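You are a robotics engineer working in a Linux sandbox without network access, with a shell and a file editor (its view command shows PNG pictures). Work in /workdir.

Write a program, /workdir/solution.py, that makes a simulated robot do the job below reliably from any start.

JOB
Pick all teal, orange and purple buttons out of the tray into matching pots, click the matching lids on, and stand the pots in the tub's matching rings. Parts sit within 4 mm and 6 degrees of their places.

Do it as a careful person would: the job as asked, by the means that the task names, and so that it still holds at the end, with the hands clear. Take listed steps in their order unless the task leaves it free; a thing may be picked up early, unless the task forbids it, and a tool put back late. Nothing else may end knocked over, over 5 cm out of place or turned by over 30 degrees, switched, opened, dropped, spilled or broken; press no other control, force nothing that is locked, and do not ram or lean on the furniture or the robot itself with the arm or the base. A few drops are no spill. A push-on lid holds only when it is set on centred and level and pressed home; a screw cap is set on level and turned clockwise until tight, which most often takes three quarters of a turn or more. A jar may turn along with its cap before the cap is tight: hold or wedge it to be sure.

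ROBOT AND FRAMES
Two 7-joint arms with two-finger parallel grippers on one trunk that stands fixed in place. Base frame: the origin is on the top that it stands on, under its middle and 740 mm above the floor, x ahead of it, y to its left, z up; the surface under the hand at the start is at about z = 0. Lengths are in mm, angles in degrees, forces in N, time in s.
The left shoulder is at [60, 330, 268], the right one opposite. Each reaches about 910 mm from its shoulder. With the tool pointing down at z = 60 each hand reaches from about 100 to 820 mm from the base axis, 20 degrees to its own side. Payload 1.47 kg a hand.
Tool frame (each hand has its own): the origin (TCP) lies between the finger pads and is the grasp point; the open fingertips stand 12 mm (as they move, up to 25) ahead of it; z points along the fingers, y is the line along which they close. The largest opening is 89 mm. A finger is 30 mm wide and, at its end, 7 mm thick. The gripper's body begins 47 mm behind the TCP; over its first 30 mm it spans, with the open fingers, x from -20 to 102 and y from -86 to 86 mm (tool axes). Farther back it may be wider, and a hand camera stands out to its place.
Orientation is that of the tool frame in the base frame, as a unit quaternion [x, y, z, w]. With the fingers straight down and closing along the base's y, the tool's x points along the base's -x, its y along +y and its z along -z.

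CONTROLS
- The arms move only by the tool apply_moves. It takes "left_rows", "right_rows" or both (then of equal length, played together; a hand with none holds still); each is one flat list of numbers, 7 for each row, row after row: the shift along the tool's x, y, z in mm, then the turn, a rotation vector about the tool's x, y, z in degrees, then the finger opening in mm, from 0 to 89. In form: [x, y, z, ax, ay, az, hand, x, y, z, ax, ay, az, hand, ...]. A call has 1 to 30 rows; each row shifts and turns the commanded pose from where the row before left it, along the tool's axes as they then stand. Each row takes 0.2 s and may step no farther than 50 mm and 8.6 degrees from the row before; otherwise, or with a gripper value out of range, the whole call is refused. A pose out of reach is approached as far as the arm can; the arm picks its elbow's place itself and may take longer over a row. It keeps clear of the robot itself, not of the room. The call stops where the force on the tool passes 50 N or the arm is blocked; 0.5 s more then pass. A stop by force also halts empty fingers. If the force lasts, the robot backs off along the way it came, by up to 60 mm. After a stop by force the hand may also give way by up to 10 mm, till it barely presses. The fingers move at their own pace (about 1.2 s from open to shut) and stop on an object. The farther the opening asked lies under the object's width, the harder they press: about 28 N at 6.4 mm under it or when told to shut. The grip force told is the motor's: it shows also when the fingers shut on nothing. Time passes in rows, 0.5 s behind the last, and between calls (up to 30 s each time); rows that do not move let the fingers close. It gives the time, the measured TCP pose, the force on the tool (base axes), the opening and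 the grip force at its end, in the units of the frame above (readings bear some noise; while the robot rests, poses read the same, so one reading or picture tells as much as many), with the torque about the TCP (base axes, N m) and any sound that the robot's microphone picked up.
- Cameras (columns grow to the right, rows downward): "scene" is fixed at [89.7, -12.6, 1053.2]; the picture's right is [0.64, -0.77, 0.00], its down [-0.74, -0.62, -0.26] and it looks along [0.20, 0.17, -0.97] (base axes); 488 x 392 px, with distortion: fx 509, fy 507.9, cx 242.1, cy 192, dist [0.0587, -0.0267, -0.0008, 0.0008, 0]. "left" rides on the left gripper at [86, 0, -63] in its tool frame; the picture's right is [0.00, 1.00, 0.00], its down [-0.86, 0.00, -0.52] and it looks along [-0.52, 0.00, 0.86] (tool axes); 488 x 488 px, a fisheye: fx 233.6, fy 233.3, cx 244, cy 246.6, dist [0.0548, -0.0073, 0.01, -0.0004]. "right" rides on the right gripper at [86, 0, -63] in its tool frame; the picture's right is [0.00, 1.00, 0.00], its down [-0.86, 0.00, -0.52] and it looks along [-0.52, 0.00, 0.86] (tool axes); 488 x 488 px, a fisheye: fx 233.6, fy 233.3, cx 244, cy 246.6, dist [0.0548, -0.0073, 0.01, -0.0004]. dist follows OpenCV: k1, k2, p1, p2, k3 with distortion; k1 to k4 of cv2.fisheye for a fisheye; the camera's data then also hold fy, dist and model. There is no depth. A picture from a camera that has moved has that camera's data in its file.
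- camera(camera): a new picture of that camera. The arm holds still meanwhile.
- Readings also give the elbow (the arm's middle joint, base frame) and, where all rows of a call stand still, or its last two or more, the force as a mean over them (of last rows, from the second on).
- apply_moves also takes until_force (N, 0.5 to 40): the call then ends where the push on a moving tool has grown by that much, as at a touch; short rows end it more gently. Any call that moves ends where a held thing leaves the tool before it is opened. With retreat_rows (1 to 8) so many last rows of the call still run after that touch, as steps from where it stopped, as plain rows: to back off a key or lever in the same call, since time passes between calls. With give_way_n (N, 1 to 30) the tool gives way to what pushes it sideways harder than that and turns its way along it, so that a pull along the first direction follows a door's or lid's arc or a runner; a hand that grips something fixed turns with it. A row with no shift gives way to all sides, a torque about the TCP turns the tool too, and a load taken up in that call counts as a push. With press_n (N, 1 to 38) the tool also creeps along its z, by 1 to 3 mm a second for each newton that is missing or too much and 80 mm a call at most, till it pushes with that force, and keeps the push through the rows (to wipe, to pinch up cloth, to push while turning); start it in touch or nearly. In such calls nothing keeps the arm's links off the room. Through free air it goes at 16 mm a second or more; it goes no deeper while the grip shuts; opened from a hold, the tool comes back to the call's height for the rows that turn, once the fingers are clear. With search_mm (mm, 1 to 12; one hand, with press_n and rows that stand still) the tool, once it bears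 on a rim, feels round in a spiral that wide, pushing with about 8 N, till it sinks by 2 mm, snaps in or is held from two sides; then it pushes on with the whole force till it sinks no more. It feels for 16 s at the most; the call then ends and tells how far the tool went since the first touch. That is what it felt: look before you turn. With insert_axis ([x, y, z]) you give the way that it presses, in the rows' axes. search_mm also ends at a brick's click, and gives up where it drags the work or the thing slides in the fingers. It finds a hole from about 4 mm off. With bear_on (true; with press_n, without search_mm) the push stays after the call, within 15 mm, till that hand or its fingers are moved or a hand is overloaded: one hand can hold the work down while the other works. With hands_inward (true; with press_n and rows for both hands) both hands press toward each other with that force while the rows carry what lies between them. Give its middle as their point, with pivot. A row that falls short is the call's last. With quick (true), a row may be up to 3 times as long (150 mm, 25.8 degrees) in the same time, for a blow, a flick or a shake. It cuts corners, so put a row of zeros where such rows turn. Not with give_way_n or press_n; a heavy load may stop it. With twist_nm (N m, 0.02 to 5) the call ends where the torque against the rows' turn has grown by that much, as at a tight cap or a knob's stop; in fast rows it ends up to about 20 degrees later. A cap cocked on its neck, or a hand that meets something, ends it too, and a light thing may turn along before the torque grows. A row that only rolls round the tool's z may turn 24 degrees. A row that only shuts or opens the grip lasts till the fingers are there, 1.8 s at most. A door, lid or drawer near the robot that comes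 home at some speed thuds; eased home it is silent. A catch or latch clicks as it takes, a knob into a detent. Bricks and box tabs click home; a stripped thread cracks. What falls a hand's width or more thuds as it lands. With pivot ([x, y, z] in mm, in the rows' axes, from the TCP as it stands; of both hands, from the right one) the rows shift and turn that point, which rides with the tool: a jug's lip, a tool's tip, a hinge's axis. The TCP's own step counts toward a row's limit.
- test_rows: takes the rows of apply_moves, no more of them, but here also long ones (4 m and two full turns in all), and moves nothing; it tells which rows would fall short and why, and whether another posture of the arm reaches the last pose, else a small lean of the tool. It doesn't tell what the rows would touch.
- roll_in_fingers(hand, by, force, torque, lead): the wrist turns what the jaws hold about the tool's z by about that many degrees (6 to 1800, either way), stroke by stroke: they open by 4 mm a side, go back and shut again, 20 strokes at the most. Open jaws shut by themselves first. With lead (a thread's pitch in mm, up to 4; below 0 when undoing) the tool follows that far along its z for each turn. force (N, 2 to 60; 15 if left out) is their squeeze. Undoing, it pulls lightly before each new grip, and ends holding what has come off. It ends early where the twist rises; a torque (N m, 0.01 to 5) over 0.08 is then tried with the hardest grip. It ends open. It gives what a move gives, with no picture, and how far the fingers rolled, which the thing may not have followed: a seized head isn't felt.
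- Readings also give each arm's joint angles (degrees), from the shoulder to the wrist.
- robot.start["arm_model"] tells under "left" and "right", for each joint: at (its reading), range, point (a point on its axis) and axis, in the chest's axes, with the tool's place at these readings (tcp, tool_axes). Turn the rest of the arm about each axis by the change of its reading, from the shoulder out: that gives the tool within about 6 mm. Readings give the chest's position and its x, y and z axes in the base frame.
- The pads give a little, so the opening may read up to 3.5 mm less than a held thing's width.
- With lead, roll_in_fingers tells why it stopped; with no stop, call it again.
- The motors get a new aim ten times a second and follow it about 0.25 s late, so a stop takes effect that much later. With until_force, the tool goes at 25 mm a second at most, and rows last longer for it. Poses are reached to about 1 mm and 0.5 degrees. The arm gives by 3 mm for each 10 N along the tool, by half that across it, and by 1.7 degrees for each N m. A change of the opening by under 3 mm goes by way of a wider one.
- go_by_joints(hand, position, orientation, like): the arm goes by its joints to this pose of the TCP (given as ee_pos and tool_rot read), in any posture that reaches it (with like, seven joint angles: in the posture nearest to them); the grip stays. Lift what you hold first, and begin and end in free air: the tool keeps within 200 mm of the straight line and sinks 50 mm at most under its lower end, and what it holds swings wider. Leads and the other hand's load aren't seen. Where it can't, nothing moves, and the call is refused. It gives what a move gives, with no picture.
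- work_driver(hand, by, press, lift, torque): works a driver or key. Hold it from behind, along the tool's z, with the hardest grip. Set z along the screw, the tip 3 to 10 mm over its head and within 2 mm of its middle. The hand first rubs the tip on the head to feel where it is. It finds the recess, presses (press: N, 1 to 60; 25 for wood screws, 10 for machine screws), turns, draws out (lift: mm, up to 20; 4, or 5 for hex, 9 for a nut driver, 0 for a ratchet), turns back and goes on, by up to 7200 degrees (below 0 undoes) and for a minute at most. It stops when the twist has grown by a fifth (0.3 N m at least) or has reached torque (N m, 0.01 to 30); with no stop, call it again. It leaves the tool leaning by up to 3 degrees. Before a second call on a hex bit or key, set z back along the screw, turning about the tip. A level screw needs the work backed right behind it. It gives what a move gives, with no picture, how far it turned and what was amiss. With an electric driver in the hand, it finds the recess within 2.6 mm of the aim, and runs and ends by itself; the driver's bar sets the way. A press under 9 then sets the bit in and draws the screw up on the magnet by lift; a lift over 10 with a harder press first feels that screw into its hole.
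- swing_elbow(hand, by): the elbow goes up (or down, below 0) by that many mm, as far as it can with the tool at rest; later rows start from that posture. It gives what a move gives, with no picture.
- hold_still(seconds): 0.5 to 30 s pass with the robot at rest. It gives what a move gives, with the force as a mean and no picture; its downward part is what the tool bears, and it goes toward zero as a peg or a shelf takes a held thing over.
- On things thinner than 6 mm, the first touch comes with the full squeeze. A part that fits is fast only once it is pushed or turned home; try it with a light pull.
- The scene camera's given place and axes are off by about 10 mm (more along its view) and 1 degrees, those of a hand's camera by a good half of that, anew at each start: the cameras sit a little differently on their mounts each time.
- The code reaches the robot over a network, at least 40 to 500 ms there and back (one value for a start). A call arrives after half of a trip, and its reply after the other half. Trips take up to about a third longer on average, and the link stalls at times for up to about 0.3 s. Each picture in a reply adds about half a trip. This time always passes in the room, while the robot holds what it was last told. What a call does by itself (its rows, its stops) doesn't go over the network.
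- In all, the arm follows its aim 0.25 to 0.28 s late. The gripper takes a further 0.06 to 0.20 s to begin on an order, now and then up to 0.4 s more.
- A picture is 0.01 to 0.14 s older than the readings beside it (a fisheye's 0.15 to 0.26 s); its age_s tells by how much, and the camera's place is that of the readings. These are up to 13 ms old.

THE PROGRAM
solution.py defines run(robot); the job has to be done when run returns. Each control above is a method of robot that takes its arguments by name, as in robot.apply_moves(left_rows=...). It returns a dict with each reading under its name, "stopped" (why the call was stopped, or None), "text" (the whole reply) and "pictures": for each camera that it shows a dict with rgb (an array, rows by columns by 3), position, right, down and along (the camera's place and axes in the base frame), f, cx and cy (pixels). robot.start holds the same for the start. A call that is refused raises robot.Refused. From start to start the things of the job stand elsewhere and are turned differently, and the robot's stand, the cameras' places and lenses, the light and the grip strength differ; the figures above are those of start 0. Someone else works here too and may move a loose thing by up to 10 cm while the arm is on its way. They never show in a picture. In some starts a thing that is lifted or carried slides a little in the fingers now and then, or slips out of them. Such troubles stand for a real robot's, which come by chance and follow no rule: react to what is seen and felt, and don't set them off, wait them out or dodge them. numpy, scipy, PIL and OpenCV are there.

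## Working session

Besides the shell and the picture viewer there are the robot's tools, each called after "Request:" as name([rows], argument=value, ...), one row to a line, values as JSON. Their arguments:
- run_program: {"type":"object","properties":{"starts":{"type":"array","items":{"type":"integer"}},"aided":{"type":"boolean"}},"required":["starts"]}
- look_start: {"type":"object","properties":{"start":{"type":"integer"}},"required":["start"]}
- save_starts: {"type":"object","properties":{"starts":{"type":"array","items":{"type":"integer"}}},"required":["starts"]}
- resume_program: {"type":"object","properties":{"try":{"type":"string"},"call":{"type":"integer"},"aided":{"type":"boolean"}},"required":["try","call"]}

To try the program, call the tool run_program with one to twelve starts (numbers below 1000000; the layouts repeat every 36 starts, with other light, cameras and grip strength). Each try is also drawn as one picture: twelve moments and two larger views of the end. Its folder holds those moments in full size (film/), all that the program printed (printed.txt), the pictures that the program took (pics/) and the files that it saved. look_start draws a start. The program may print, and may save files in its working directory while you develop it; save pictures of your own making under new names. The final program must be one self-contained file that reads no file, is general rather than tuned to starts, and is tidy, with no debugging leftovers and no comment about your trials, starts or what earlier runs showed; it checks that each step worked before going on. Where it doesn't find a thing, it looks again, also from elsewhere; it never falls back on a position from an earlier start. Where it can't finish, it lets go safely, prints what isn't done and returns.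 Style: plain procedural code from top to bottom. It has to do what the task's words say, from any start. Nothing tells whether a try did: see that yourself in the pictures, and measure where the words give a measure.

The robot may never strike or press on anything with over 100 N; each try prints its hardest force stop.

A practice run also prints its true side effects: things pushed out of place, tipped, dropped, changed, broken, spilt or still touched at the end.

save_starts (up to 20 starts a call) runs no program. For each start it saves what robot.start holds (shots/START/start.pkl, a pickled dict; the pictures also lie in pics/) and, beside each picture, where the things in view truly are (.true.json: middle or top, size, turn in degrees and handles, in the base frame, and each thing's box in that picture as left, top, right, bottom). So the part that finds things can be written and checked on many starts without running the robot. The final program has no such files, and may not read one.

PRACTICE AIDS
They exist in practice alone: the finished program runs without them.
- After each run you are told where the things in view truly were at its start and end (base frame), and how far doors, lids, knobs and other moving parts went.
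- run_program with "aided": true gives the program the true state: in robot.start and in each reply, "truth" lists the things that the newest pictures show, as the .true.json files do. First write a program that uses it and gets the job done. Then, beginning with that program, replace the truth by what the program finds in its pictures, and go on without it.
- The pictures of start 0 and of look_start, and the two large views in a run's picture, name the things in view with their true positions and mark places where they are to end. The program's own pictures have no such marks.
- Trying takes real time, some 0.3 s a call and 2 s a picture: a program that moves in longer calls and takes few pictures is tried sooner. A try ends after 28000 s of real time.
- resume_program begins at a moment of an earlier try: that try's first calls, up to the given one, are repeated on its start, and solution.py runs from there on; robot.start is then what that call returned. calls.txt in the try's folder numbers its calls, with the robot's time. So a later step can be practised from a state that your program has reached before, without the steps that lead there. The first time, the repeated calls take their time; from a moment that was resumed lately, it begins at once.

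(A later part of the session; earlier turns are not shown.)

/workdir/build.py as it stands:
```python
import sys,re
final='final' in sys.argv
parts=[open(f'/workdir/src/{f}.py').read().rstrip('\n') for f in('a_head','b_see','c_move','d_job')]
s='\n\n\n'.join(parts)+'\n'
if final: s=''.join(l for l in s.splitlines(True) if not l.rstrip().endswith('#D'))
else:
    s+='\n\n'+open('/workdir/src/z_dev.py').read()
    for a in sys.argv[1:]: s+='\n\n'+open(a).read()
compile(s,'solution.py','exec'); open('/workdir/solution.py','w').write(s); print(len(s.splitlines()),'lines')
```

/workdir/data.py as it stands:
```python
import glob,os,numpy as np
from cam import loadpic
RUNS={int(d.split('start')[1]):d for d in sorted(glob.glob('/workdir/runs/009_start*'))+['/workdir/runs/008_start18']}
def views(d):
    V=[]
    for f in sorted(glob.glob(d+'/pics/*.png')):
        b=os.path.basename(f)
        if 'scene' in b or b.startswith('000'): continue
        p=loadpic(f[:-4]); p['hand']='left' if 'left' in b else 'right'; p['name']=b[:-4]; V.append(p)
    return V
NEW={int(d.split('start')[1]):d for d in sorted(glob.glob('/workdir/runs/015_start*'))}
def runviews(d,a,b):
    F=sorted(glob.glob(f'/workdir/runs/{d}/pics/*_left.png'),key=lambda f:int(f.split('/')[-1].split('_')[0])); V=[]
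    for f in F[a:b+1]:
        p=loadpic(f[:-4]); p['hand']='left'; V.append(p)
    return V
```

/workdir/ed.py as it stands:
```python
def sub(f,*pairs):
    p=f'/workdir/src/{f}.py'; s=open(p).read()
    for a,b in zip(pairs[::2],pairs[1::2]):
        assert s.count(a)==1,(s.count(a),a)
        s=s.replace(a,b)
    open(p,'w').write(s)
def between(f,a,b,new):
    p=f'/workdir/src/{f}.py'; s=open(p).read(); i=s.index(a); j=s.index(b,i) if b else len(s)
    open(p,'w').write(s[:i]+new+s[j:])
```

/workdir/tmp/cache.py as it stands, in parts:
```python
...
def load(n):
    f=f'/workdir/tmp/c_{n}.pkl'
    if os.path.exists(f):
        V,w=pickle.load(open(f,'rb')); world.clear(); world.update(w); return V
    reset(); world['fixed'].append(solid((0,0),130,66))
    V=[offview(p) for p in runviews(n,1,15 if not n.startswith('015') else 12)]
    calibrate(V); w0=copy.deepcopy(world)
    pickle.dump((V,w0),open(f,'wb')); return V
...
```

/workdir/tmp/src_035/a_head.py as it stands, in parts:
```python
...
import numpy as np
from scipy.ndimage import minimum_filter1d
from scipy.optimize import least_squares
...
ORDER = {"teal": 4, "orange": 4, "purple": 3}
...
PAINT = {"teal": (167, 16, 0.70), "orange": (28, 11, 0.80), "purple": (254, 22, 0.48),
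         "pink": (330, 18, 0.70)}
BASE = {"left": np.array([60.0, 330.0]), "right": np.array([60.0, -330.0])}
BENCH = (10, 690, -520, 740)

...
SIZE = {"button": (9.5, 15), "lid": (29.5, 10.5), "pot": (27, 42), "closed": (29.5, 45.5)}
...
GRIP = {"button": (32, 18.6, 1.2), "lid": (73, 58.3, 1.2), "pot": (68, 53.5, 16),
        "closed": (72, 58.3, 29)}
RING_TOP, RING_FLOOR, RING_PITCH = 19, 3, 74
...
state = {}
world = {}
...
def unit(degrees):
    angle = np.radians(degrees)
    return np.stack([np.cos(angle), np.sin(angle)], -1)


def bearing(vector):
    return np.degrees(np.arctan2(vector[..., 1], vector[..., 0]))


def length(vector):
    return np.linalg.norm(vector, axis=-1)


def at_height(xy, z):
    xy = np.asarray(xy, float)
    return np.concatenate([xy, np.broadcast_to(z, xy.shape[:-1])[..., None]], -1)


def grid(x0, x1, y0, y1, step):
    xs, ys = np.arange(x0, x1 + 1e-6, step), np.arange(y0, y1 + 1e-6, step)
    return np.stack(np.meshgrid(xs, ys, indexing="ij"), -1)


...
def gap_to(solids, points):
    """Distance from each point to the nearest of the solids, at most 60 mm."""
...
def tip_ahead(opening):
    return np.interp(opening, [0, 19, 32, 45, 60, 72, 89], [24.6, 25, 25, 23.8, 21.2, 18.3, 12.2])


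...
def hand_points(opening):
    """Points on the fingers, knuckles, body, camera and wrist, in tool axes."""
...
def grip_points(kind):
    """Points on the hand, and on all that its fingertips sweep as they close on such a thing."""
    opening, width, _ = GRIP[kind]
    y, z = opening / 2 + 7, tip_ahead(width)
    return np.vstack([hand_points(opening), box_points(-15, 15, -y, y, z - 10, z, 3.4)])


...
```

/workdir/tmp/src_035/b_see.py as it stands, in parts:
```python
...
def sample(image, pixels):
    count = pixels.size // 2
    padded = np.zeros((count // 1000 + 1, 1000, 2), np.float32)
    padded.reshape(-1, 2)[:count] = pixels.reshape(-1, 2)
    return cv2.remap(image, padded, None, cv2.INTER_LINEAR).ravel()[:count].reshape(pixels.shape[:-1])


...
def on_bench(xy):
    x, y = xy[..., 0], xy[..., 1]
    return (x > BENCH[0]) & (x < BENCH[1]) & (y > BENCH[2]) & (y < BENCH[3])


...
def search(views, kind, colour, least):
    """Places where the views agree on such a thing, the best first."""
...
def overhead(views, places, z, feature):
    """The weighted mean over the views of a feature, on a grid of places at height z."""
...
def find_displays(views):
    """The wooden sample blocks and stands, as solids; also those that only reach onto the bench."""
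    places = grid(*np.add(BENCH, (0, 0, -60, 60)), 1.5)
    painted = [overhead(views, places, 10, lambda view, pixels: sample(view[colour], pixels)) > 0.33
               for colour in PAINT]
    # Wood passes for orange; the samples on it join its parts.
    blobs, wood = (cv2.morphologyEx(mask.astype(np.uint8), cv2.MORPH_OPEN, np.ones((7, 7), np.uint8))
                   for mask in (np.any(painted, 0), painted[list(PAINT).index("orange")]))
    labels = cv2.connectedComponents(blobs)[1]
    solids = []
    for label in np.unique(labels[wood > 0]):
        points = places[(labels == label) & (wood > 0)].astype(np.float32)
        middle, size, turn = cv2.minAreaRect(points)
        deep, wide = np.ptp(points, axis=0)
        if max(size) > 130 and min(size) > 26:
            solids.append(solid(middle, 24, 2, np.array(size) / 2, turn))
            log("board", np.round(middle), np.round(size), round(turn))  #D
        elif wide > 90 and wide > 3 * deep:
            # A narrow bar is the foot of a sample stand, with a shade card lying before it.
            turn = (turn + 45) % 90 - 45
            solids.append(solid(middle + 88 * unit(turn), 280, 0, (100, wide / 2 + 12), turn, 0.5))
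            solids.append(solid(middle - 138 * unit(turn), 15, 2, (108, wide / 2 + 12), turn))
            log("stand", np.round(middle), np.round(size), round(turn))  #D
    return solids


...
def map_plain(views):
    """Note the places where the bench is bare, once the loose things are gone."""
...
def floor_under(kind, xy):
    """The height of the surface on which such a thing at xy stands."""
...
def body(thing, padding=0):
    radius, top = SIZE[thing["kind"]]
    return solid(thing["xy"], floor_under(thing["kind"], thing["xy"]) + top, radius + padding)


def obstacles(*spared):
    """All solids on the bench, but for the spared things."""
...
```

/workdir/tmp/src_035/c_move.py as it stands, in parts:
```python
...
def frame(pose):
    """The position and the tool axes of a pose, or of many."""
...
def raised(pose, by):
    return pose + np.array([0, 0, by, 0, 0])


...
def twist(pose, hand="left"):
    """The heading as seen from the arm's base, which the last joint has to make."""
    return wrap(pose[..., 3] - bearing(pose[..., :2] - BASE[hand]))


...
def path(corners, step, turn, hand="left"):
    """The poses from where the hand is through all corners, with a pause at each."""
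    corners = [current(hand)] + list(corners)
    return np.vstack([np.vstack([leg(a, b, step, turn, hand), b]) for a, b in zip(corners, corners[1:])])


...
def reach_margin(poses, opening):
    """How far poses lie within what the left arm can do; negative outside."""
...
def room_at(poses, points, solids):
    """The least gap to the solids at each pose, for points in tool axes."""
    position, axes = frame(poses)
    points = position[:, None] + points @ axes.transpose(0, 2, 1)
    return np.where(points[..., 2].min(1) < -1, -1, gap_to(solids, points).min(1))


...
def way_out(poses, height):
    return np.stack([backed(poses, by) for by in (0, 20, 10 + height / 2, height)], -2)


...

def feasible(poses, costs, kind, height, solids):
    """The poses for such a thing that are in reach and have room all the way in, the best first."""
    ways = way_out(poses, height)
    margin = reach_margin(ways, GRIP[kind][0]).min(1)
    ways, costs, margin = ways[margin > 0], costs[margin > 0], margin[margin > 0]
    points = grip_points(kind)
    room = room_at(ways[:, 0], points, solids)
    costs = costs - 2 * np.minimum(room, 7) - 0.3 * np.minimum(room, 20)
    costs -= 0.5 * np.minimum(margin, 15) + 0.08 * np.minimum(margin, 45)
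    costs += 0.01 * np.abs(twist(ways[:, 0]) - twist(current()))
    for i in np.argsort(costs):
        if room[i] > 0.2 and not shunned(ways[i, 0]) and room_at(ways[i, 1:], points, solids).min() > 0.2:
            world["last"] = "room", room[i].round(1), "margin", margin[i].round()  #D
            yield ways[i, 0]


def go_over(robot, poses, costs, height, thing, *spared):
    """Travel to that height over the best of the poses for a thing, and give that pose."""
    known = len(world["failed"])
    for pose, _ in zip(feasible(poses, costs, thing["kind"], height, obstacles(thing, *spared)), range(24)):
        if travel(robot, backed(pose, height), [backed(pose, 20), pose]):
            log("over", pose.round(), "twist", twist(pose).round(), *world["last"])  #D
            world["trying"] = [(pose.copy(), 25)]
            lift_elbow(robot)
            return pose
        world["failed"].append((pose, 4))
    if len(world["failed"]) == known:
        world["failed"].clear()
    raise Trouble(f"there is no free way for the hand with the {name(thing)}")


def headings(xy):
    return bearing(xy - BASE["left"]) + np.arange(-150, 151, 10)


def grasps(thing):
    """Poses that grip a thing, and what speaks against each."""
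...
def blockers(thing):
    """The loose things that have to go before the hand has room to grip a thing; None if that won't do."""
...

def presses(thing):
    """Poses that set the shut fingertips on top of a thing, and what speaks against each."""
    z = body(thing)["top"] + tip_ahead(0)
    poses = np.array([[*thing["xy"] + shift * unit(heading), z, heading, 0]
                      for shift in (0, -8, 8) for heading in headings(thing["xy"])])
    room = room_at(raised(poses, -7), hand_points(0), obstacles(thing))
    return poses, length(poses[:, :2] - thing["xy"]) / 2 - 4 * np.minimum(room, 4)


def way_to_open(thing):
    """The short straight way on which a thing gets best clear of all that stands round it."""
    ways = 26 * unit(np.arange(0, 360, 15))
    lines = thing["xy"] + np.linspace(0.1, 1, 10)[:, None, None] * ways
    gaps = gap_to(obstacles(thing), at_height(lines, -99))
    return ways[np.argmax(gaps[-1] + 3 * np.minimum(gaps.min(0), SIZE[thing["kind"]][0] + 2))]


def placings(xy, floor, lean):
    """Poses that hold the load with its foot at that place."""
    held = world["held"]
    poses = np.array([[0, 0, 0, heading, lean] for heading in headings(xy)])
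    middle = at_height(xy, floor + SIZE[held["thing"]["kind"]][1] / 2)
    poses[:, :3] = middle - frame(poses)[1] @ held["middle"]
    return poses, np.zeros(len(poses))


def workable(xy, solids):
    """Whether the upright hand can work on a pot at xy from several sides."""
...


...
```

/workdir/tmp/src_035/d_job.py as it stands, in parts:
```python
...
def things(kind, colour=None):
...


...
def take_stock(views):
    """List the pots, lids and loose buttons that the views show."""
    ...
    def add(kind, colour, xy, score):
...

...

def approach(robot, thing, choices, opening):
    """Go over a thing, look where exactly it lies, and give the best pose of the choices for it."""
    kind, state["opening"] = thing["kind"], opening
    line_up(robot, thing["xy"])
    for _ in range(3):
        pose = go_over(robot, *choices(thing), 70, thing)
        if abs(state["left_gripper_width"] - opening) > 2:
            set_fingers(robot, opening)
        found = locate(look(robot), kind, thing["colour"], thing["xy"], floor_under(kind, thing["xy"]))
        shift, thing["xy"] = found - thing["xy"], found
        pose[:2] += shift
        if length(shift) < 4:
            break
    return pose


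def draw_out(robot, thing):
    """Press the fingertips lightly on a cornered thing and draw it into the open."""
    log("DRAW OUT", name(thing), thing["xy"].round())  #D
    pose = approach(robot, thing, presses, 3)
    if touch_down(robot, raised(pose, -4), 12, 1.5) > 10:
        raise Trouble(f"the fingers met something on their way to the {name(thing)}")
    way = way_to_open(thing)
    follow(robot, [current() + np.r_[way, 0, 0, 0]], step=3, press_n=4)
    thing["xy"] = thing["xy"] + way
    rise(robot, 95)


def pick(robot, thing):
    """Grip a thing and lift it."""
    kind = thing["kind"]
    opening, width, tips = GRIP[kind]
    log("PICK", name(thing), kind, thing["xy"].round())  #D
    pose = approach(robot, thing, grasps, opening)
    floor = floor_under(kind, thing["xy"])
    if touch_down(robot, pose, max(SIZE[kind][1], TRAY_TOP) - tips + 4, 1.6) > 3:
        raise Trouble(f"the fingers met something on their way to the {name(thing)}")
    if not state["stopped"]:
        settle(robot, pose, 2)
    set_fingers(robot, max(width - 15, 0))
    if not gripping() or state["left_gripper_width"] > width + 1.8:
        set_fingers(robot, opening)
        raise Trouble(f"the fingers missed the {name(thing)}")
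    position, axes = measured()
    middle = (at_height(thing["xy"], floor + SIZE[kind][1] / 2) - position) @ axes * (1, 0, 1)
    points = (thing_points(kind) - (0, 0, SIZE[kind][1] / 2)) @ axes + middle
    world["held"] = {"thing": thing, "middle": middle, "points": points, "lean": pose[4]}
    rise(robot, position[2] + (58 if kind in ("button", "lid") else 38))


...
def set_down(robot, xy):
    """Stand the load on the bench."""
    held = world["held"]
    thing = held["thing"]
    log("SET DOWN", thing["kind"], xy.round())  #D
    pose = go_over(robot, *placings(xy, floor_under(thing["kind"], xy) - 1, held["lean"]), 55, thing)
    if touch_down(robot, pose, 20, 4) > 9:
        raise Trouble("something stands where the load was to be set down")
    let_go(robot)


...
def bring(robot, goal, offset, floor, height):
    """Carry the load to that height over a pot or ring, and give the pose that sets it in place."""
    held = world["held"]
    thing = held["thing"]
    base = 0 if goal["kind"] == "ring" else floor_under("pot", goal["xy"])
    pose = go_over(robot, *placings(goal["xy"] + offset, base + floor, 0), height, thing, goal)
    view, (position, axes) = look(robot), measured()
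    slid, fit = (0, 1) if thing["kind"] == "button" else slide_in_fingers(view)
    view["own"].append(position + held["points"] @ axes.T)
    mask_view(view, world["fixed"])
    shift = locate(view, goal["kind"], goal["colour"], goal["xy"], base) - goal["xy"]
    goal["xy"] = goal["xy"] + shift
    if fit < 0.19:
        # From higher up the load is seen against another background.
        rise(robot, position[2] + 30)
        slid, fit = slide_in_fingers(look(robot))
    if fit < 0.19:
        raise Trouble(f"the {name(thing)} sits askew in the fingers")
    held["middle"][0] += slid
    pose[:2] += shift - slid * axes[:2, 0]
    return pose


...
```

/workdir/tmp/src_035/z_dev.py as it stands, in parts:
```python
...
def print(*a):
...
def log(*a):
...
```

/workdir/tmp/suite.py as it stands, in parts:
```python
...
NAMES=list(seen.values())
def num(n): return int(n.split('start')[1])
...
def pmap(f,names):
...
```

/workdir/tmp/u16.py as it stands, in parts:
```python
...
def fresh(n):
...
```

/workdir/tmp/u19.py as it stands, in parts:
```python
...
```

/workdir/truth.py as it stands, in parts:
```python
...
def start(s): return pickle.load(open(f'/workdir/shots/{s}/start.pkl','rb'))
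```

```bash
cd /workdir && sed -i 's/for th,cl in.*/from scipy.ndimage import binary_fill_holes\nfor th,cl in((0.3,1),(0.32,1),(0.36,1)):/; s/joined=cv2.*/joined=binary_fill_holes(P.sum(0)>th)/' tmp/u19.py && python3 tmp/u19.py
cat > tmp/u20.py <<'E'
exec(open('/workdir/tmp/u16.py').read().split("if __name__")[0])
V=fresh('035_start143'); take_stock(V); state.update(left_ee_pos=[300,200,200],left_tool_rot=[0,1,0,0])
b=min(things('button','teal'),key=lambda t:length(t['xy']-(255,255))); print(b, bearing(world['tray']['axes'][:,0]),world['tray']['xy'])
pickle.dump(copy.deepcopy(world),open('/workdir/tmp/w143.pkl','wb'))
P,C=grasps(b); r=room_at(P,grip_points('button'),obstacles(b)); m=reach_margin(way_out(P,70),32)
for i in np.argsort(-r)[:10]: print(P[i].round(),r[i].round(1),m[i].round(),twist(P[i]).round(),length(P[i,:2]-BASE['left']).round())
for t in world['things']: print(t['kind'],t['colour'],t['xy'].round(),end='; ')
E
python3 tmp/u20.py; grep -n "PRINT\|DRAW\|PICK" runs/035_start143/log.txt | head -40
```

```text
0.3 1 84 69
 B [(207, 94, '035_start119', [344.0, 753.0]), (207, 100, '018_start47', [344.0, 345.0]), (207, 100, '028_start132', [295.0, 544.0])] [(210, 102, '028_start115', [344.0, 346.0]), (211, 103, '024_start87', [344.0, 445.0])] [(210, 45, '028_start141', [344.0, 778.0]), (208, 94, '028_start119', [345.0, 753.0])] [(208, 102, '035_start265', [345.0, 444.0]), (211, 103, '024_start87', [344.0, 445.0])]
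 S [(148, 14, '018_start60', [422.0, 726.0]), (148, 14, '028_start132', [423.0, 726.0])] [(200, 18, '028_start115', [472.0, 550.0]), (200, 18, '035_start115', [472.0, 550.0])] [(198, 18, '035_start265', [474.0, 650.0]), (198, 19, '028_start110', [472.0, 450.0])]
 O [(63, 62, '024_start80', [133.0, -63.0]), (63, 62, '024_start84', [139.0, 67.0]), (64, 62, '024_start76', [128.0, 1.0]), (95, 31, '035_start240', [526.0, 659.0])]
0.32 1 84 69
 B [(207, 94, '028_start119', [344.0, 753.0]), (207, 94, '035_start119', [344.0, 753.0]), (207, 96, '018_start47', [344.0, 752.0])] [(208, 102, '035_start265', [345.0, 444.0]), (209, 102, '035_start240', [296.0, 545.0])] [(208, 45, '028_start141', [345.0, 778.0]), (207, 94, '028_start119', [344.0, 753.0])] [(209, 102, '035_start240', [296.0, 545.0]), (208, 102, '035_start265', [345.0, 444.0])]
 S [(148, 12, '028_start132', [422.0, 726.0]), (148, 14, '018_start60', [422.0, 726.0])] [(198, 18, '035_start115', [472.0, 551.0]), (198, 18, '035_start254', [474.0, 450.0])] [(198, 18, '035_start115', [472.0, 551.0]), (198, 18, '035_start254', [474.0, 450.0])]
 O [(62, 62, '035_start292', [126.0, 3.0]), (63, 58, '028_start132', [423.0, -25.0]), (63, 62, '024_start76', [128.0, 2.0]), (63, 62, '024_start80', [133.0, -63.0])]
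0.36 1 83 69
 B [(205, 99, '018_start67', [345.0, 444.0]), (205, 99, '024_start77', [345.0, 444.0]), (205, 99, '034_start240', [296.0, 545.0])] [(208, 100, '035_start143', [345.0, 444.0]), (208, 101, '018_start42', [345.0, 444.0])] [(207, 93, '028_start119', [344.0, 754.0]), (207, 93, '035_start119', [344.0, 754.0])] [(207, 100, '035_start292', [344.0, 445.0]), (208, 101, '018_start42', [345.0, 444.0])]
 S [(147, 12, '028_start132', [422.0, 726.0]), (147, 13, '034_start240', [423.0, 726.0])] [(198, 16, '024_start87', [471.0, 650.0]), (198, 16, '035_start254', [473.0, 450.0])] [(195, 16, '035_start235', [473.0, 650.0]), (198, 16, '035_start254', [473.0, 450.0])]
 O [(62, 62, '027_start92', [128.0, 58.0]), (62, 62, '028_start110', [150.0, -159.0]), (63, 45, '028_start141', [416.0, 778.0]), (120, 45, '028_start141', [301.0, 778.0])]
{'kind': 'button', 'colour': 'teal', 'xy': array([253.76204035, 252.92622552])} 0.0 [289.  120.5]
[251. 263.  26.  88.   0.] 1.9 [-10.  -8.  -0.  11.] 108.0 202.0
[251. 263.  26. -92.   0.] 1.9 [-10.  -8.  -0.  11.] -72.0 202.0
[254. 263.  26.  88.   0.] 1.7 [-7. -4.  3. 14.] 107.0 205.0
[254. 263.  26. -92.   0.] 1.7 [-7. -4.  3. 14.] -73.0 205.0
[258. 263.  26. -92.   0.] 1.6 [-3. -1.  6. 16.] -73.0 209.0
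[258. 263.  26.  88.   0.] 1.6 [-3. -1.  6. 16.] 107.0 209.0
[250. 261.  26.  88.   0.] -0.1 [-9. -7.  0. 11.] 108.0 203.0
[250. 261.  26. -92.   0.] -0.1 [-9. -7.  0. 11.] -72.0 203.0
[254. 261.  26. -92.   0.] -0.2 [-6. -4.  3. 14.] -72.0 206.0
[254. 261.  26.  88.   0.] -0.2 [-6. -4.  3. 14.] 108.0 206.0
lid teal [274. -66.]; lid orange [ 441. -183.]; lid purple [564. -78.]; pot teal [357. 316.]; pot orange [449. 328.]; pot purple [278. 329.]; button teal [ 311. -191.]; button teal [344. 202.]; button teal [ 355. -151.]; button teal [254. 253.]; button orange [ 390. -103.]; button orange [180. 110.]; button orange [178. 279.]; button orange [131. 237.]; button purple [168.  50.]; button purple [221. 314.]; button purple [251.  97.]; button pink [248. 206.]; button pink [289.  74.]; button black [288. 118.]; button black [333. 163.]; 50:46 PICK orange button button [131. 237.]
70:92 PICK orange button button [178. 279.]
89:115 PICK purple pot pot [279. 329.]
104:135 PICK purple button button [221. 314.]
122:156 DRAW OUT teal button [254. 253.]
123:PRINT Looking again: there is no free way for the hand with the teal button
161:194 PICK orange button button [180. 110.]
179:225 PICK purple button button [168.  51.]
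196:249 PICK purple button button [251.  97.]
213:272 PICK teal button button [341. 203.]
230:294 PICK orange button button [ 390. -103.]
246:317 PICK teal button button [ 356. -151.]
262:339 PICK teal button button [ 310. -191.]
279:363 DRAW OUT teal button [255. 252.]
280:PRINT Looking again: there is no free way for the hand with the teal button
313:403 DRAW OUT teal button [255. 253.]
314:PRINT Looking again: there is no free way for the hand with the teal button
346:449 DRAW OUT teal button [254. 253.]
347:PRINT Looking again: there is no free way for the hand with the teal button
379:495 DRAW OUT teal button [254. 253.]
380:PRINT Looking again: there is no free way for the hand with the teal button
414:544 DRAW OUT teal button [255. 253.]
415:PRINT Looking again: there is no free way for the hand with the teal button
447:591 DRAW OUT teal button [254. 253.]
448:PRINT Looking again: there is no free way for the hand with the teal button
482:639 DRAW OUT teal button [254. 252.]
483:PRINT Looking again: there is no free way for the hand with the teal button
517:688 DRAW OUT teal button [255. 253.]
518:PRINT Looking again: there is no free way for the hand with the teal button
552:737 DRAW OUT teal button [254. 253.]
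553:PRINT Looking again: there is no free way for the hand with the teal button
587:785 DRAW OUT teal button [254. 252.]
588:PRINT Looking again: there is no free way for the hand with the teal button
622:834 DRAW OUT teal button [254. 253.]
623:PRINT Giving up: there is no free way for the hand with the teal button
624:PRINT Not done: one teal button lies loose; not all teal buttons were seen to go into their pot; the teal lid is not on; the orange lid is not on; the purple lid is not on; the teal pot is not in its ring; the orange pot is not in its ring; the purple pot is not in its ring
```

```bash
cd /workdir && grep -c "DRAW OUT" runs/*/log.txt | grep -v ":0"; for f in $(grep -l "DRAW OUT" runs/*/log.txt | grep -v 035_start143 | tail -3); do echo == $f; grep -A16 -m1 "DRAW OUT" $f | cut -c1-190; done; python3 - <<'E'
import pickle,numpy as np
s=pickle.load(open('/workdir/shots/0/start.pkl','rb'))
m=s['arm_model']['left']
print(m if not isinstance(m,dict) else {k:v for k,v in m.items()})
E
```

```text
runs/027_start85/log.txt:1
runs/035_start143/log.txt:12
runs/035_start246/log.txt:1
runs/035_start265/log.txt:1
== runs/027_start85/log.txt
271 DRAW OUT orange button [352.  10.]
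277    . l 9  [351.6, 18.2, 114.2, -88.1, -0.2] w 2.7 Fz -0.5 [52, 1, -5, 135, 0, 43, -41]  
277 over [351.  18.  44. -88.   0.] twist -41.0 room 2.6 margin 110.0
277   locate pic 37 orange button fit 0.91 share 0.71 shift [1.2 0.9] ERR prior [ 0.7 -0.6] best [-0.8 -0.2] found [1.9 0.3] z 11.0 tilt 0
281    . l 8 {'until_force': 4} [349.4, 17.5, 49.6, -87.6, -0.2] w 2.7 Fz 0.1 [51, 10, -4, 138, 1, 31, -41]  
282    . l 2 {'until_force': 4} [350.3, 16.5, 51.9, -87.6, 0.0] w 2.7 Fz -0.3 [51, 10, -4, 137, 1, 32, -41]  
284    . l 6 {'until_force': 3} [350.6, 16.2, 43.0, -87.6, 0.0] w 3.4 Fz 2.0 [51, 11, -4, 137, 1, 30, -41] stopped in row 6 (left hand): the force on the tool changed by as much as was asked
287    . l 10 {'press_n': 4} [338.5, 37.4, 42.9, -87.6, 0.2] w 2.8 Fz 3.9 [50, 8, -4, 142, 1, 28, -42]  
289    . l 4  [338.3, 38.0, 92.4, -87.6, 0.0] w 2.8 Fz 0.1 [50, 0, -3, 141, 0, 38, -41]  
289 PICK orange button button [338.  32.]
295    . l 14  [337.0, 31.6, 101.4, 3.0, -0.2] w 32.0 Fz -0.1 [48, 0, -1, 140, 0, 40, 49]  
295 over [338.  32.  30.   3.   0.] twist 50.0 room 8.4 margin 101.0
295   locate pic 38 orange button fit 1.00 share 1.00 shift [ 1.1 -0.3] ERR prior [-1.2  0.3] best [-1.  -0.2] found [-0.1 -0. ] z 11.0 tilt 0
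298    . l 7 {'until_force': 4} [340.7, 32.3, 48.1, 3.0, -0.2] w 32.0 Fz 0.0 [48, 8, -1, 141, 0, 30, 49]  
300    . l 2 {'until_force': 4} [338.0, 32.3, 49.0, 2.9, 0.2] w 32.0 Fz 0.0 [48, 7, -1, 142, 0, 30, 49]  
302    . l 9 {'until_force': 3} [338.2, 32.6, 30.5, 2.9, 0.2] w 32.0 Fz 0.2 [48, 10, -1, 142, 0, 27, 49]  
304    . l 1  [338.6, 32.9, 30.7, 2.9, -0.0] w 18.7 Fz -0.5 [48, 10, -1, 142, 0, 27, 49]  
== runs/035_start246/log.txt
323 DRAW OUT orange button [357.  15.]
331    . l swing  [258.7, 516.6, 219.3, 264.2, 0.1] w 88.2 Fz -0.1 [-23, -41, -16, 152, -11, 68, -127]  ['left hand out of reach, approached as far as the arm can: row 1']
335    . l 13  [358.3, 17.6, 114.0, -87.1, 0.2] w 2.2 Fz 0.2 [0, 3, 46, 134, -3, 42, -38]  
335 over [357.  23.  44. -87.   0.] twist -41.0 room 2.6 margin 110.0
335   locate pic 53 orange button fit 0.85 share 0.62 shift [0.6 0.1] ERR prior [ 0.4 -1.1] best [-2.6 -1.2] found [ 1. -1.] z 11.0 tilt 0
339    . l 8 {'until_force': 4} [357.0, 23.7, 51.0, -86.5, -0.2] w 2.2 Fz 0.0 [3, 13, 41, 137, -17, 33, -28]  
340    . l 2 {'until_force': 4} [356.1, 22.0, 51.2, -86.5, 0.2] w 2.2 Fz -0.8 [3, 13, 41, 137, -16, 33, -28]  
342    . l 6 {'until_force': 3} [356.8, 22.2, 43.3, -86.8, 0.2] w 2.2 Fz 0.4 [4, 15, 40, 137, -18, 32, -27] stopped in row 6 (left hand): the force on the tool changed by as much as was aske
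345    . l 10 {'press_n': 4} [340.4, 39.7, 45.8, -86.8, 0.5] w 2.2 Fz 4.4 [1, 10, 42, 142, -13, 29, -30]  
347    . l 3  [338.3, 40.7, 92.5, -86.6, 0.1] w 2.2 Fz 0.1 [-1, 0, 47, 141, 0, 38, -40]  
347 PICK orange button button [339.  32.]
353    . l 14  [339.6, 32.8, 99.4, 2.9, 0.3] w 32.1 Fz 0.6 [1, 0, 45, 140, 0, 39, 50]  
353 over [339.  32.  30.   3.   0.] twist 50.0 room 9.1 margin 101.0
353   locate pic 54 orange button fit 1.00 share 0.71 shift [5.8 4.6] ERR prior [-7.  -5.8] best [-0.9 -0.3] found [-1.3 -1.2] z 13.0 tilt 48
356    . l 2  [345.7, 28.4, 100.2, 3.4, -0.4] w 32.1 Fz -0.2 [0, 2, 45, 138, -1, 40, 51]  
356 over [345.  28.  30.   3.   0.] twist 50.0 room 4.8 margin 101.0
356   locate pic 55 orange button fit 1.00 share 0.65 shift [-0.3 -0.2] ERR prior [-1.3 -1.2] best [-0.9 -0.4] found [-1.5 -1.4] z 13.0 tilt 48
== runs/035_start265/log.txt
246 DRAW OUT orange button [352.  10.]
251    . l 9  [350.7, 18.4, 114.3, -87.9, 0.1] w 3.0 Fz 0.1 [23, 1, 23, 135, 0, 42, -40]  
251 over [351.  18.  44. -88.   0.] twist -41.0 room 2.6 margin 110.0
251   locate pic 37 orange button fit 0.90 share 0.59 shift [0.5 0.1] ERR prior [1.  0.4] best [-1.9 -0.7] found [1.6 0.5] z 11.0 tilt 0
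254    . l 8 {'until_force': 4} [349.8, 16.8, 50.7, -87.7, -0.2] w 3.0 Fz 0.0 [24, 11, 22, 137, -7, 32, -34]  
256    . l 2 {'until_force': 4} [351.6, 16.9, 51.8, -87.7, -0.2] w 3.0 Fz -0.3 [24, 11, 22, 137, -7, 33, -35]  
258    . l 6 {'until_force': 3} [351.1, 17.6, 43.2, -87.7, -0.2] w 3.0 Fz 0.6 [25, 12, 21, 137, -9, 31, -33] stopped in row 6 (left hand): the force on the tool changed by as much as was ask
260    . l 10 {'press_n': 4} [339.1, 39.1, 43.0, -87.7, 0.0] w 3.0 Fz 4.4 [23, 8, 22, 142, -6, 29, -36]  
262    . l 4  [337.8, 39.9, 92.8, -87.7, 0.0] w 3.0 Fz 0.7 [22, 0, 23, 141, 0, 38, -41]  
262 PICK orange button button [339.  32.]
268    . l 14  [339.0, 32.3, 100.6, 3.1, 0.0] w 31.6 Fz 0.0 [23, 0, 23, 139, 0, 40, 50]  
268 over [339.  32.  30.   3.   0.] twist 50.0 room 8.7 margin 101.0
268   locate pic 38 orange button fit 1.00 share 0.97 shift [1.1 0.2] ERR prior [-1.5  1. ] best [-1.2  1.2] found [-0.4  1.2] z 11.0 tilt 0
271    . l 7 {'until_force': 4} [338.4, 31.5, 49.4, 3.0, 0.0] w 31.6 Fz -0.3 [23, 8, 22, 141, -6, 31, 54]  
273    . l 9 {'until_force': 3} [340.6, 31.5, 29.9, 3.0, -0.1] w 31.6 Fz -0.4 [24, 11, 21, 141, -8, 27, 56]  
275    . l 1  [340.7, 31.5, 30.0, 3.0, -0.1] w 18.5 Fz 1.3 [24, 11, 21, 141, -8, 27, 56]  
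276    . l 4  [339.6, 32.9, 88.9, 3.1, -0.1] w 18.5 Fz 1.1 [22, 2, 23, 140, -1, 38, 50]  
{'at': [-42.46, -19.95, 14.99, 116.25, 5.1, 83.1, 151.07], 'range': [[-175.0, 175.0], [-116.0, 118.0], [-175.0, 175.0], [-3.0, 181.0], [-175.0, 175.0], [-95.0, 178.0], [-175.0, 175.0]], 'point': [[60.0, 330.0, 0.0], [60.0, 330.0, 0.0], [-13.7, 262.5, 275.5], [30.6, 284.7, 292.8], [339.6, 447.7, 328.2], [339.6, 447.7, 328.2], [406.1, 484.5, 231.2]], 'axis': [[0.0, 0.0, -1.0], [-0.6751, 0.7377, 0.0], [0.2517, 0.2303, -0.94], [-0.4728, 0.8767, 0.0882], [-0.8687, -0.4806, 0.1202], [-0.4841, 0.875, 0.0], [0.0, 0.0001, 1.0]], 'slides': [False, False, False, False, False, False, False], 'tcp': [406.1, 484.5, 81.4], 'tool_axes': [[-1.0, -0.0004, 0.0], [-0.0004, 1.0, -0.0001], [0.0, -0.0001, -1.0]]}
```

```bash
cd /workdir && cat > tmp/e1.py <<'E'
from ed import *
sub('a_head','from scipy.ndimage import minimum_filter1d','from scipy.ndimage import binary_fill_holes, minimum_filter1d',
 'BENCH = (10, 690, -520, 740)','BENCH = (10, 690, -520, 670)',
 '''        "closed": (72, 58.3, 29)}''','''        "closed": (72, 58.3, 29), "press": (3, 3, 0)}''')
between('b_see','    places = grid(*np.add(BENCH, (0, 0, -60, 60)), 1.5)','    labels = cv2',
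'''    places = grid(*np.add(BENCH, (0, 0, -60, 130)), 1.5)
    paint = {colour: overhead(views, places, 10, lambda view, pixels: sample(view[colour], pixels))
             for colour in PAINT}
    # Wood passes for orange; the samples on it join its parts.
    blobs, wood = (cv2.morphologyEx(mask.astype(np.uint8), cv2.MORPH_OPEN, np.ones((7, 7), np.uint8))
                   for mask in (binary_fill_holes(sum(paint.values()) > 0.32), paint["orange"] > 0.32))
''')
sub('c_move','''def feasible(poses, costs, kind, height, solids):
    """The poses for such a thing that are in reach and have room all the way in, the best first."""
    ways = way_out(poses, height)
    margin = reach_margin(ways, GRIP[kind][0]).min(1)''','''def feasible(poses, costs, grip, height, solids):
    """The poses for such a grip that are in reach and have room all the way in, the best first."""
    ways = way_out(poses, height)
    margin = reach_margin(ways, GRIP[grip][0]).min(1)''','    points = grip_points(kind)\n    room','    points = grip_points(grip)\n    room',
'''def go_over(robot, poses, costs, height, thing, *spared):''','''def go_over(robot, poses, costs, grip, height, thing, *spared):''',
'feasible(poses, costs, thing["kind"], height, obstacles(thing, *spared))','feasible(poses, costs, grip, height, obstacles(thing, *spared))')
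between('c_move','def presses(thing):','def placings','''def presses(thing):
    """Poses that set the shut fingertips on top of a thing, and what speaks against each."""
    top = at_height(thing["xy"], body(thing)["top"])
    poses, costs = [], []
    # Each choice is a lean, and how far toward the camera the fingertips touch.
    for lean, shift in ((0, 0), (0, -8), (0, 8), (10, -12), (-10, 12), (-20, 13), (-30, 14)):
        for heading in headings(thing["xy"]):
            axes = frame([0, 0, 0, heading, lean])[1]
            poses.append(np.r_[top - axes @ (shift, 0, tip_ahead(0)), heading, lean])
            costs.append(abs(shift) / 2 + abs(lean))
    room = room_at(raised(np.array(poses), -7), hand_points(0), obstacles(thing))
    return np.array(poses), costs - 4 * np.minimum(room, 4)


def way_to_open(thing, pose):
    """The short straight way on which the hand draws a thing best clear of all that stands round it."""
    ways, solids = 26 * unit(np.arange(0, 360, 15)), obstacles(thing)
    lines = thing["xy"] + np.linspace(0.1, 1, 10)[:, None, None] * ways
    gaps = gap_to(solids, at_height(lines, -99))
    ends = pose + np.pad(ways, ((0, 0), (0, 3)))
    lack = np.minimum(room_at(ends, hand_points(3), solids) - 2, reach_margin(ends, 3) / 5).clip(None, 0)
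    return ways[np.argmax(gaps[-1] + 3 * np.minimum(gaps.min(0), SIZE[thing["kind"]][0] + 2) + 4 * lack)]


''')
sub('d_job','def approach(robot, thing, choices, opening):','def approach(robot, thing, choices, grip):',
'''    kind, state["opening"] = thing["kind"], opening
''','''    kind, opening = thing["kind"], GRIP[grip][0]
    state["opening"] = opening
''','go_over(robot, *choices(thing), 70, thing)','go_over(robot, *choices(thing), grip, 70, thing)',
'approach(robot, thing, presses, 3)','approach(robot, thing, presses, "press")','way_to_open(thing)','way_to_open(thing, pose)',
'approach(robot, thing, grasps, opening)','approach(robot, thing, grasps, kind)',
'''    pose = go_over(robot, *placings(xy, floor_under(thing["kind"], xy) - 1, held["lean"]), 55, thing)''',
'''    floor = floor_under(thing["kind"], xy)
    pose = go_over(robot, *placings(xy, floor - 1, held["lean"]), thing["kind"], 55, thing)''',
'base + floor, 0), height, thing, goal)','base + floor, 0), thing["kind"], height, thing, goal)')
E
PYTHONPATH=. python3 tmp/e1.py && python3 build.py && cat > tmp/u21.py <<'E'
exec(open('/workdir/tmp/suite.py').read())
state.update(left_ee_pos=[300,200,200],left_tool_rot=[0,1,0,0])
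def plan(b):
    others=blockers(b); s=''
    for k in range(2):
        if others is not None: break
        p=next(feasible(*presses(b),'press',70,obstacles(b)),None)
        if p is None: return s+'NOPRESS'
        w=way_to_open(b,p); b['xy']=b['xy']+w; s+='draw%d '%p[4]; others=blockers(b)
    return s+('FAIL' if others is None else 'ok%d'%len(others))
if __name__=='__main__':
    world.update(pickle.load(open('/workdir/tmp/w143.pkl','rb')))
    b=min(things('button','teal'),key=lambda t:length(t['xy']-(255,255)))
    p=next(feasible(*presses(b),'press',70,obstacles(b)),None); print(p,world['last'],way_to_open(b,p)); print(plan(b))
E
python3 tmp/u21.py
```

```text
1427 lines
[253.98477422 260.46888545  41.31004886 -91.69144614 -10.        ] ('room', np.float64(3.7), 'margin', np.float64(13.0)) [-6.72929517 25.11407148]
draw-10 ok0
```

```bash
cd /workdir && cat > tmp/u22.py <<'E'
exec(open('/workdir/tmp/u21.py').read().split("if __name__")[0])
exec(open('/workdir/tmp/u16.py').read().split("if __name__")[0].split('\n',1)[1])
state.update(left_ee_pos=[300,200,200],left_tool_rot=[0,1,0,0])
lay={}
for n in NAMES: lay[num(n)%36]=n
def job(L):
    n=lay[L]; f=f'/workdir/tmp/ws_{n}.pkl'
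    if not os.path.exists(f):
        V=fresh(n); take_stock(V); map_plain(V); pickle.dump(copy.deepcopy(world),open(f,'wb'))
    world.clear(); world.update(pickle.load(open(f,'rb'))); world['failed']=[]
    rng=np.random.default_rng(L); out=[]; N=0; D=0
    for t in [t for t in world['things'] if t['colour'] in ORDER]:
        home=t['xy'].copy(); R=SIZE[t['kind']][0]; sol=obstacles(t)
        for far in (6,6,100,100,100,100):
            # the worst of several tries: nearest to something
            c=home+rng.uniform(-1,1,(60 if far>6 else 10,2))*far; c=c[length(c-home)<=far*1.2]
            g=gap_to(sol,at_height(c,1))-R; ok=(g>-0.5)&on_bench(c)&(length(c-BASE['left'])>88)
            if not ok.any(): continue
            t['xy']=c[ok][np.argmin(g[ok])]; xy=t['xy'].copy(); r=plan(t) if t['kind']!='pot' else ('ok' if blockers(t) is not None or workable(xy,sol) else 'FAIL'); N+=1; D+='draw' in r
            if 'ok' not in r: out.append('%s%s%s(%d,%d)L%d %s'%('!' if far==6 else '',t['kind'][0],'',*xy,length(xy-BASE['left']),r))
        t['xy']=home
    return '%d n%d d%d '%(L,N,D)+'; '.join(out)
print('\n'.join(pmap(job,sorted(lay))))
E
time python3 tmp/u22.py
```

```text
Still running in the background as job /tmp/bash_jobs.1000/26a1438d9fb0 (pid 9679).
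```

```bash
cd /workdir && ls tmp/ws_* | wc -l; ls -lt tmp/ws_* | head -4; cat /tmp/bash_jobs.1000/26a1438d9fb0/std*
```

```text
23
-rw-r--r-- 1 agent agent 212831 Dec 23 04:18 tmp/ws_027_start94.pkl
-rw-r--r-- 1 agent agent 201583 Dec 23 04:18 tmp/ws_027_start93.pkl
-rw-r--r-- 1 agent agent 200735 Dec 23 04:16 tmp/ws_027_start92.pkl
-rw-r--r-- 1 agent agent 207903 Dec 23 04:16 tmp/ws_034_start235.pkl
```

```bash
cat /tmp/bash_jobs.1000/26a1438d9fb0/std*
```

```text
real	32m38.924s
user	61m27.529s
sys	1m31.885s
0 n102 d2 
1 n102 d2 b(651,348)L591 NOPRESS; b(611,357)L551 NOPRESS; b(581,347)L521 NOPRESS; b(66,-37)L367 NOPRESS
2 n102 d3 l(115,-405)L737 NOPRESS; l(138,-381)L715 NOPRESS; l(528,-374)L846 NOPRESS; b(49,56)L273 NOPRESS; b(44,60)L269 NOPRESS; b(75,5)L325 NOPRESS
3 n102 d3 b(512,214)L466 draw-30 draw-20 FAIL
4 n102 d1 l(604,-110)L700 NOPRESS; b(47,59)L270 NOPRESS
5 n102 d7 l(612,-153)L734 NOPRESS; l(589,-156)L718 NOPRESS; b(385,80)L410 draw0 draw0 FAIL; b(384,41)L434 draw0 draw0 FAIL
6 n102 d7 p(35,88)L242 FAIL; b(534,-176)L694 NOPRESS
7 n102 d4 b(24,-71)L402 NOPRESS
8 n102 d6 b(63,43)L286 NOPRESS
9 n102 d1 b(387,181)L359 draw0 draw0 FAIL; b(69,-27)L357 NOPRESS; b(57,-48)L378 NOPRESS
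10 n102 d5 b(77,17)L313 NOPRESS; b(381,236)L334 draw0 draw0 FAIL; b(543,-106)L651 NOPRESS
11 n102 d3 b(64,-37)L368 NOPRESS; b(66,-36)L366 NOPRESS; b(75,-8)L339 NOPRESS; b(75,-257)L587 NOPRESS; b(124,-294)L627 NOPRESS
12 n102 d10 l(650,-30)L691 NOPRESS; l(676,-34)L716 NOPRESS
13 n102 d10 b(567,-121)L679 NOPRESS; b(381,107)L390 draw0 draw0 FAIL; b(385,94)L401 draw0 draw0 FAIL; b(380,164)L360 draw0 draw0 FAIL; b(72,18)L312 NOPRESS
14 n102 d4 b(74,-14)L344 NOPRESS
15 n102 d6 b(579,-114)L683 NOPRESS
16 n102 d7 b(380,108)L389 draw0 draw0 FAIL; b(64,39)L290 NOPRESS; b(380,53)L423 draw0 draw0 FAIL; b(381,188)L351 draw0 draw0 FAIL
17 n102 d5 b(387,157)L370 draw0 draw0 FAIL
18 n102 d8 b(595,-8)L633 NOPRESS; b(624,-9)L658 NOPRESS; b(588,-8)L627 NOPRESS
19 n102 d9 b(379,59)L418 draw0 draw0 FAIL; b(387,56)L426 draw0 draw0 FAIL; b(59,-46)L376 NOPRESS; b(70,-28)L359 NOPRESS
20 n102 d0 b(529,-74)L619 NOPRESS; b(68,-31)L361 NOPRESS
21 n102 d2 b(39,64)L266 NOPRESS
22 n102 d6 b(546,398)L491 NOPRESS; b(71,-21)L352 NOPRESS
23 n102 d5 b(386,151)L371 draw0 draw0 FAIL; b(379,133)L375 draw0 draw0 FAIL; b(554,-199)L724 NOPRESS; b(386,123)L386 draw0 draw0 FAIL
24 n102 d8 b(71,22)L307 NOPRESS; b(75,0)L330 NOPRESS; b(149,324)L89 NOPRESS; b(54,-52)L382 NOPRESS
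25 n102 d7 b(543,-75)L631 NOPRESS; b(380,193)L348 draw-10 draw0 FAIL; b(386,172)L362 draw0 draw0 FAIL
26 n102 d7 b(36,70)L260 NOPRESS; b(66,38)L291 NOPRESS; b(381,123)L382 draw0 draw0 FAIL
27 n102 d13 b(380,123)L381 draw0 draw0 FAIL
28 n102 d4 l(590,-119)L694 NOPRESS
29 n102 d8 b(44,61)L268 NOPRESS; b(74,-17)L347 NOPRESS; b(379,67)L413 draw0 draw0 FAIL
30 n102 d8 b(386,96)L401 draw0 draw0 FAIL; b(386,113)L391 draw0 draw0 FAIL
31 n102 d0 b(531,-116)L649 NOPRESS; b(74,-8)L338 NOPRESS; b(75,-20)L351 NOPRESS; b(60,44)L285 NOPRESS
32 n102 d4 l(604,-227)L778 NOPRESS; b(35,72)L258 NOPRESS; b(75,-5)L335 NOPRESS; b(71,26)L303 NOPRESS
33 n102 d5 b(563,-159)L702 NOPRESS; b(573,-159)L709 NOPRESS; b(379,158)L362 draw0 draw0 FAIL; b(379,161)L360 draw0 draw0 FAIL
34 n102 d8 l(626,-128)L728 NOPRESS; b(383,129)L380 draw10 draw0 FAIL; b(382,60)L419 draw0 draw0 FAIL; b(380,61)L417 draw0 draw0 FAIL
35 n102 d7 l(645,-40)L692 NOPRESS; l(633,-39)L681 NOPRESS; b(380,151)L367 draw0 draw0 FAIL
```

```bash
cd /workdir && cat > tmp/mv.py <<'E'
import glob,re,numpy as np
for f in sorted(glob.glob('/workdir/runs/0[123][0-9]_start*/log.txt')):
    L=open(f).read().split('\n'); S=[]
    for i,l in enumerate(L):
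        if 'SURVEY' in l: S.append([])
        m=re.search(r'thing (\w+) (\w+) \[([^\]]*)\]',l)
        if m and S: S[-1].append((m[1],m[2],np.array([float(x) for x in m[3].split()])))
    for i,l in enumerate(L):
        m=re.search(r'PRINT Looking again: the (?:fingers missed the )?(\w+) (button|lid|pot)(?: is not where|$)',l)
        if m:
            k=sum('SURVEY' in x for x in L[:i])
            if k<len(S):
                a=[t[2] for t in S[k-1] if t[:2]==(m[1],m[2])]; b=[t[2] for t in S[k] if t[:2]==(m[1],m[2])]
                new=[x for x in b if all(np.hypot(*(x-y))>6 for y in a)]
                old=[x for x in L[:i] if 'PICK' in x][-1]
                print(f.split('/')[-2],l[20:],'|',old[old.index('PICK'):],'->',new)
E
python3 tmp/mv.py | cut -c1-170
```

```text
017_start26  the teal pot is not where it was | PICK teal button [477. -47.] -> []
017_start26  the teal pot is not where it was | PICK teal button [375. -64.] -> []
017_start26  the teal pot is not where it was | PICK teal button [372. -65.] -> []
017_start26  the purple pot is not where it was | PICK purple button [202. 156.] -> []
018_start42  the fingers missed the teal button | PICK teal button [ 439. -133.] -> [array([ 392., -214.])]
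018_start43  the orange pot is not where it was | PICK orange button [347.  -5.] -> []
018_start43  the orange pot is not where it was | PICK orange closed [460.  41.] -> []
018_start43  the orange pot is not where it was | PICK orange closed [460.  42.] -> []
018_start43  the orange pot is not where it was | PICK orange closed [462.  47.] -> []
018_start46  the orange lid is not where it was | PICK orange lid [358. -80.] -> []
018_start47  the fingers missed the purple button | PICK purple button [201. 129.] -> []
018_start50  the fingers missed the orange button | PICK orange button [147. 179.] -> [array([182., 250.])]
018_start50  the fingers missed the purple button | PICK purple button [336.   7.] -> []
018_start50  the fingers missed the purple button | PICK purple button [334.   4.] -> []
018_start62  the fingers missed the teal button | PICK teal button [ 96. 134.] -> [array([ 64., 177.])]
018_start62  the fingers missed the purple button | PICK purple button [202. 155.] -> []
018_start62  the fingers missed the purple button | PICK purple button [204. 156.] -> []
018_start62  the fingers missed the purple button | PICK purple button [208. 156.] -> []
018_start62  the fingers missed the purple button | PICK purple button [209. 156.] -> []
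018_start63  the purple pot is not where it was | PICK purple pot [221. 363.] -> []
018_start63  the purple pot is not where it was | PICK purple pot [221. 363.] -> []
018_start63  the purple pot is not where it was | PICK purple pot [221. 363.] -> []
018_start63  the purple pot is not where it was | PICK purple pot [221. 363.] -> []
018_start63  the purple pot is not where it was | PICK purple pot [221. 363.] -> []
018_start63  the purple pot is not where it was | PICK purple pot [221. 363.] -> []
018_start63  the purple pot is not where it was | PICK purple pot [221. 363.] -> []
018_start63  the purple pot is not where it was | PICK purple pot [221. 363.] -> []
018_start68  the fingers missed the teal button | PICK teal button [ 329. -285.] -> [array([ 279., -318.])]
018_start68  the teal pot is not where it was | PICK teal button [ 386. -163.] -> []
018_start68  the teal pot is not where it was | PICK teal button [230.  11.] -> []
020_start37  the fingers missed the purple button | PICK purple button [283. -36.] -> [array([186., -21.])]
020_start43  the fingers missed the purple button | PICK purple button [188. 195.] -> [array([144., 250.])]
020_start46  the fingers missed the orange button | PICK orange button [164. 155.] -> [array([165., 240.])]
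020_start46  the purple pot is not where it was | PICK purple button [222. 164.] -> [array([286., 289.])]
024_start75  the fingers missed the purple button | PICK purple button [182. 140.] -> [array([174., 206.])]
024_start76  the purple pot is not where it was | PICK purple pot [273. 304.] -> [array([226., 359.])]
024_start85  the fingers missed the purple button | PICK purple button [165.  57.] -> [array([166.,   7.])]
024_start89  the fingers missed the teal button | PICK teal button [127.  79.] -> [array([144.,   4.])]
027_start88  the fingers missed the purple button | PICK purple button button [149. 319.] -> [array([208., 304.])]
027_start91  the fingers missed the teal button | PICK teal button button [345.  69.] -> [array([315., 130.])]
027_start94  the teal pot is not where it was | PICK teal button button [173. 107.] -> [array([404., 396.])]
035_start230  the fingers missed the orange button | PICK orange button button [442. -24.] -> [array([439., -78.])]
035_start235  the fingers missed the orange button | PICK orange button button [342. 220.] -> [array([293., 191.])]
035_start246  the fingers missed the teal button | PICK teal button button [228. -42.] -> [array([164., -31.])]
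035_start265  the fingers missed the teal lid | PICK teal lid lid [273. -86.] -> [array([188., -46.])]
```

```bash
cd /workdir && cat > tmp/e2.py <<'E'
from ed import *
between('c_move','def way_to_open','def placings','''def way_to_open(thing, pose):
    """The short straight way on which the hand draws a thing best clear of all that stands round it."""
    radius, solids = SIZE[thing["kind"]][0], obstacles(thing)
    ways = np.vstack([far * unit(np.arange(0, 360, 6)) for far in (26, 55, 90, 130)])
    shifts = np.linspace(0.1, 1, 10)[:, None, None] * ways
    gaps = gap_to(solids, at_height(thing["xy"] + shifts, -99)) - radius
    poses = pose + np.pad(shifts[1::2].reshape(-1, 2), ((0, 0), (0, 3)))
    lack = np.minimum(room_at(poses, hand_points(3), solids) - 2, reach_margin(poses, 3) / 5)
    scores = np.minimum(gaps[-1], 26) + 3 * np.minimum(gaps.min(0), 2) - length(ways) / 7
    return ways[np.argmax(scores + 4 * np.minimum(lack.reshape(5, -1).min(0), 0))]


''')
E
PYTHONPATH=. python3 tmp/e2.py && python3 build.py && cat > tmp/u23.py <<'E'
exec(open('/workdir/tmp/u22.py').read().split("def job")[0])
for L,xy in((5,(385,80)),(9,(387,181)),(13,(381,107)),(13,(352,10)),(16,(380,53)),(25,(380,193)),(34,(383,129)),(3,(512,214)),(35,(254,253))):
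    world.clear(); world.update(pickle.load(open(f'/workdir/tmp/ws_{lay[L]}.pkl','rb'))); world['failed']=[]
    t=min([t for t in things('button') if t['colour'] in ORDER],key=lambda t:length(t['xy']-xy)); t['xy']=np.array(xy,float); t0=time.time()
    p=next(feasible(*presses(t),'press',70,obstacles(t)),None); w=way_to_open(t,p); t1=time.time()-t0
    print(L,xy,p.round(),w.round(),plan(t),t['xy'].round(),'%.1f s'%t1)
E
python3 tmp/u23.py
```

```text
1429 lines
5 (385, 80) [385.  80.  40. -88.   0.] [  -0. -130.] draw0 ok0 [385. -50.] 0.5 s
9 (387, 181) [386. 173.  40. -94.   0.] [ 0. 90.] draw0 ok0 [387. 271.] 0.5 s
13 (381, 107) [382. 115.  40. -95.   0.] [ 3. 26.] draw0 draw0 FAIL [384. 159.] 0.5 s
13 (352, 10) [352.  18.  44. -88.   0.] [-13.  23.] draw0 ok0 [339.  33.] 0.4 s
16 (380, 53) [372.  53.  41.  -1. -10.] [  5. -25.] draw-10 draw0 ok0 [385. -27.] 0.5 s
25 (380, 193) [372. 193.  41.  -3. -10.] [  5. -25.] draw-10 draw0 FAIL [383. 142.] 0.5 s
34 (383, 129) [383. 121.  40. -92.   0.] [ -0. -26.] draw0 draw0 FAIL [383.  77.] 0.4 s
3 (512, 214) [ 512.  214.   43. -144.  -30.] [-119.   53.] draw-30 ok1 [393. 267.] 0.4 s
35 (254, 253) [254. 261.  41. -92. -10.] [-3. 26.] draw-10 ok0 [251. 279.] 0.4 s
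```

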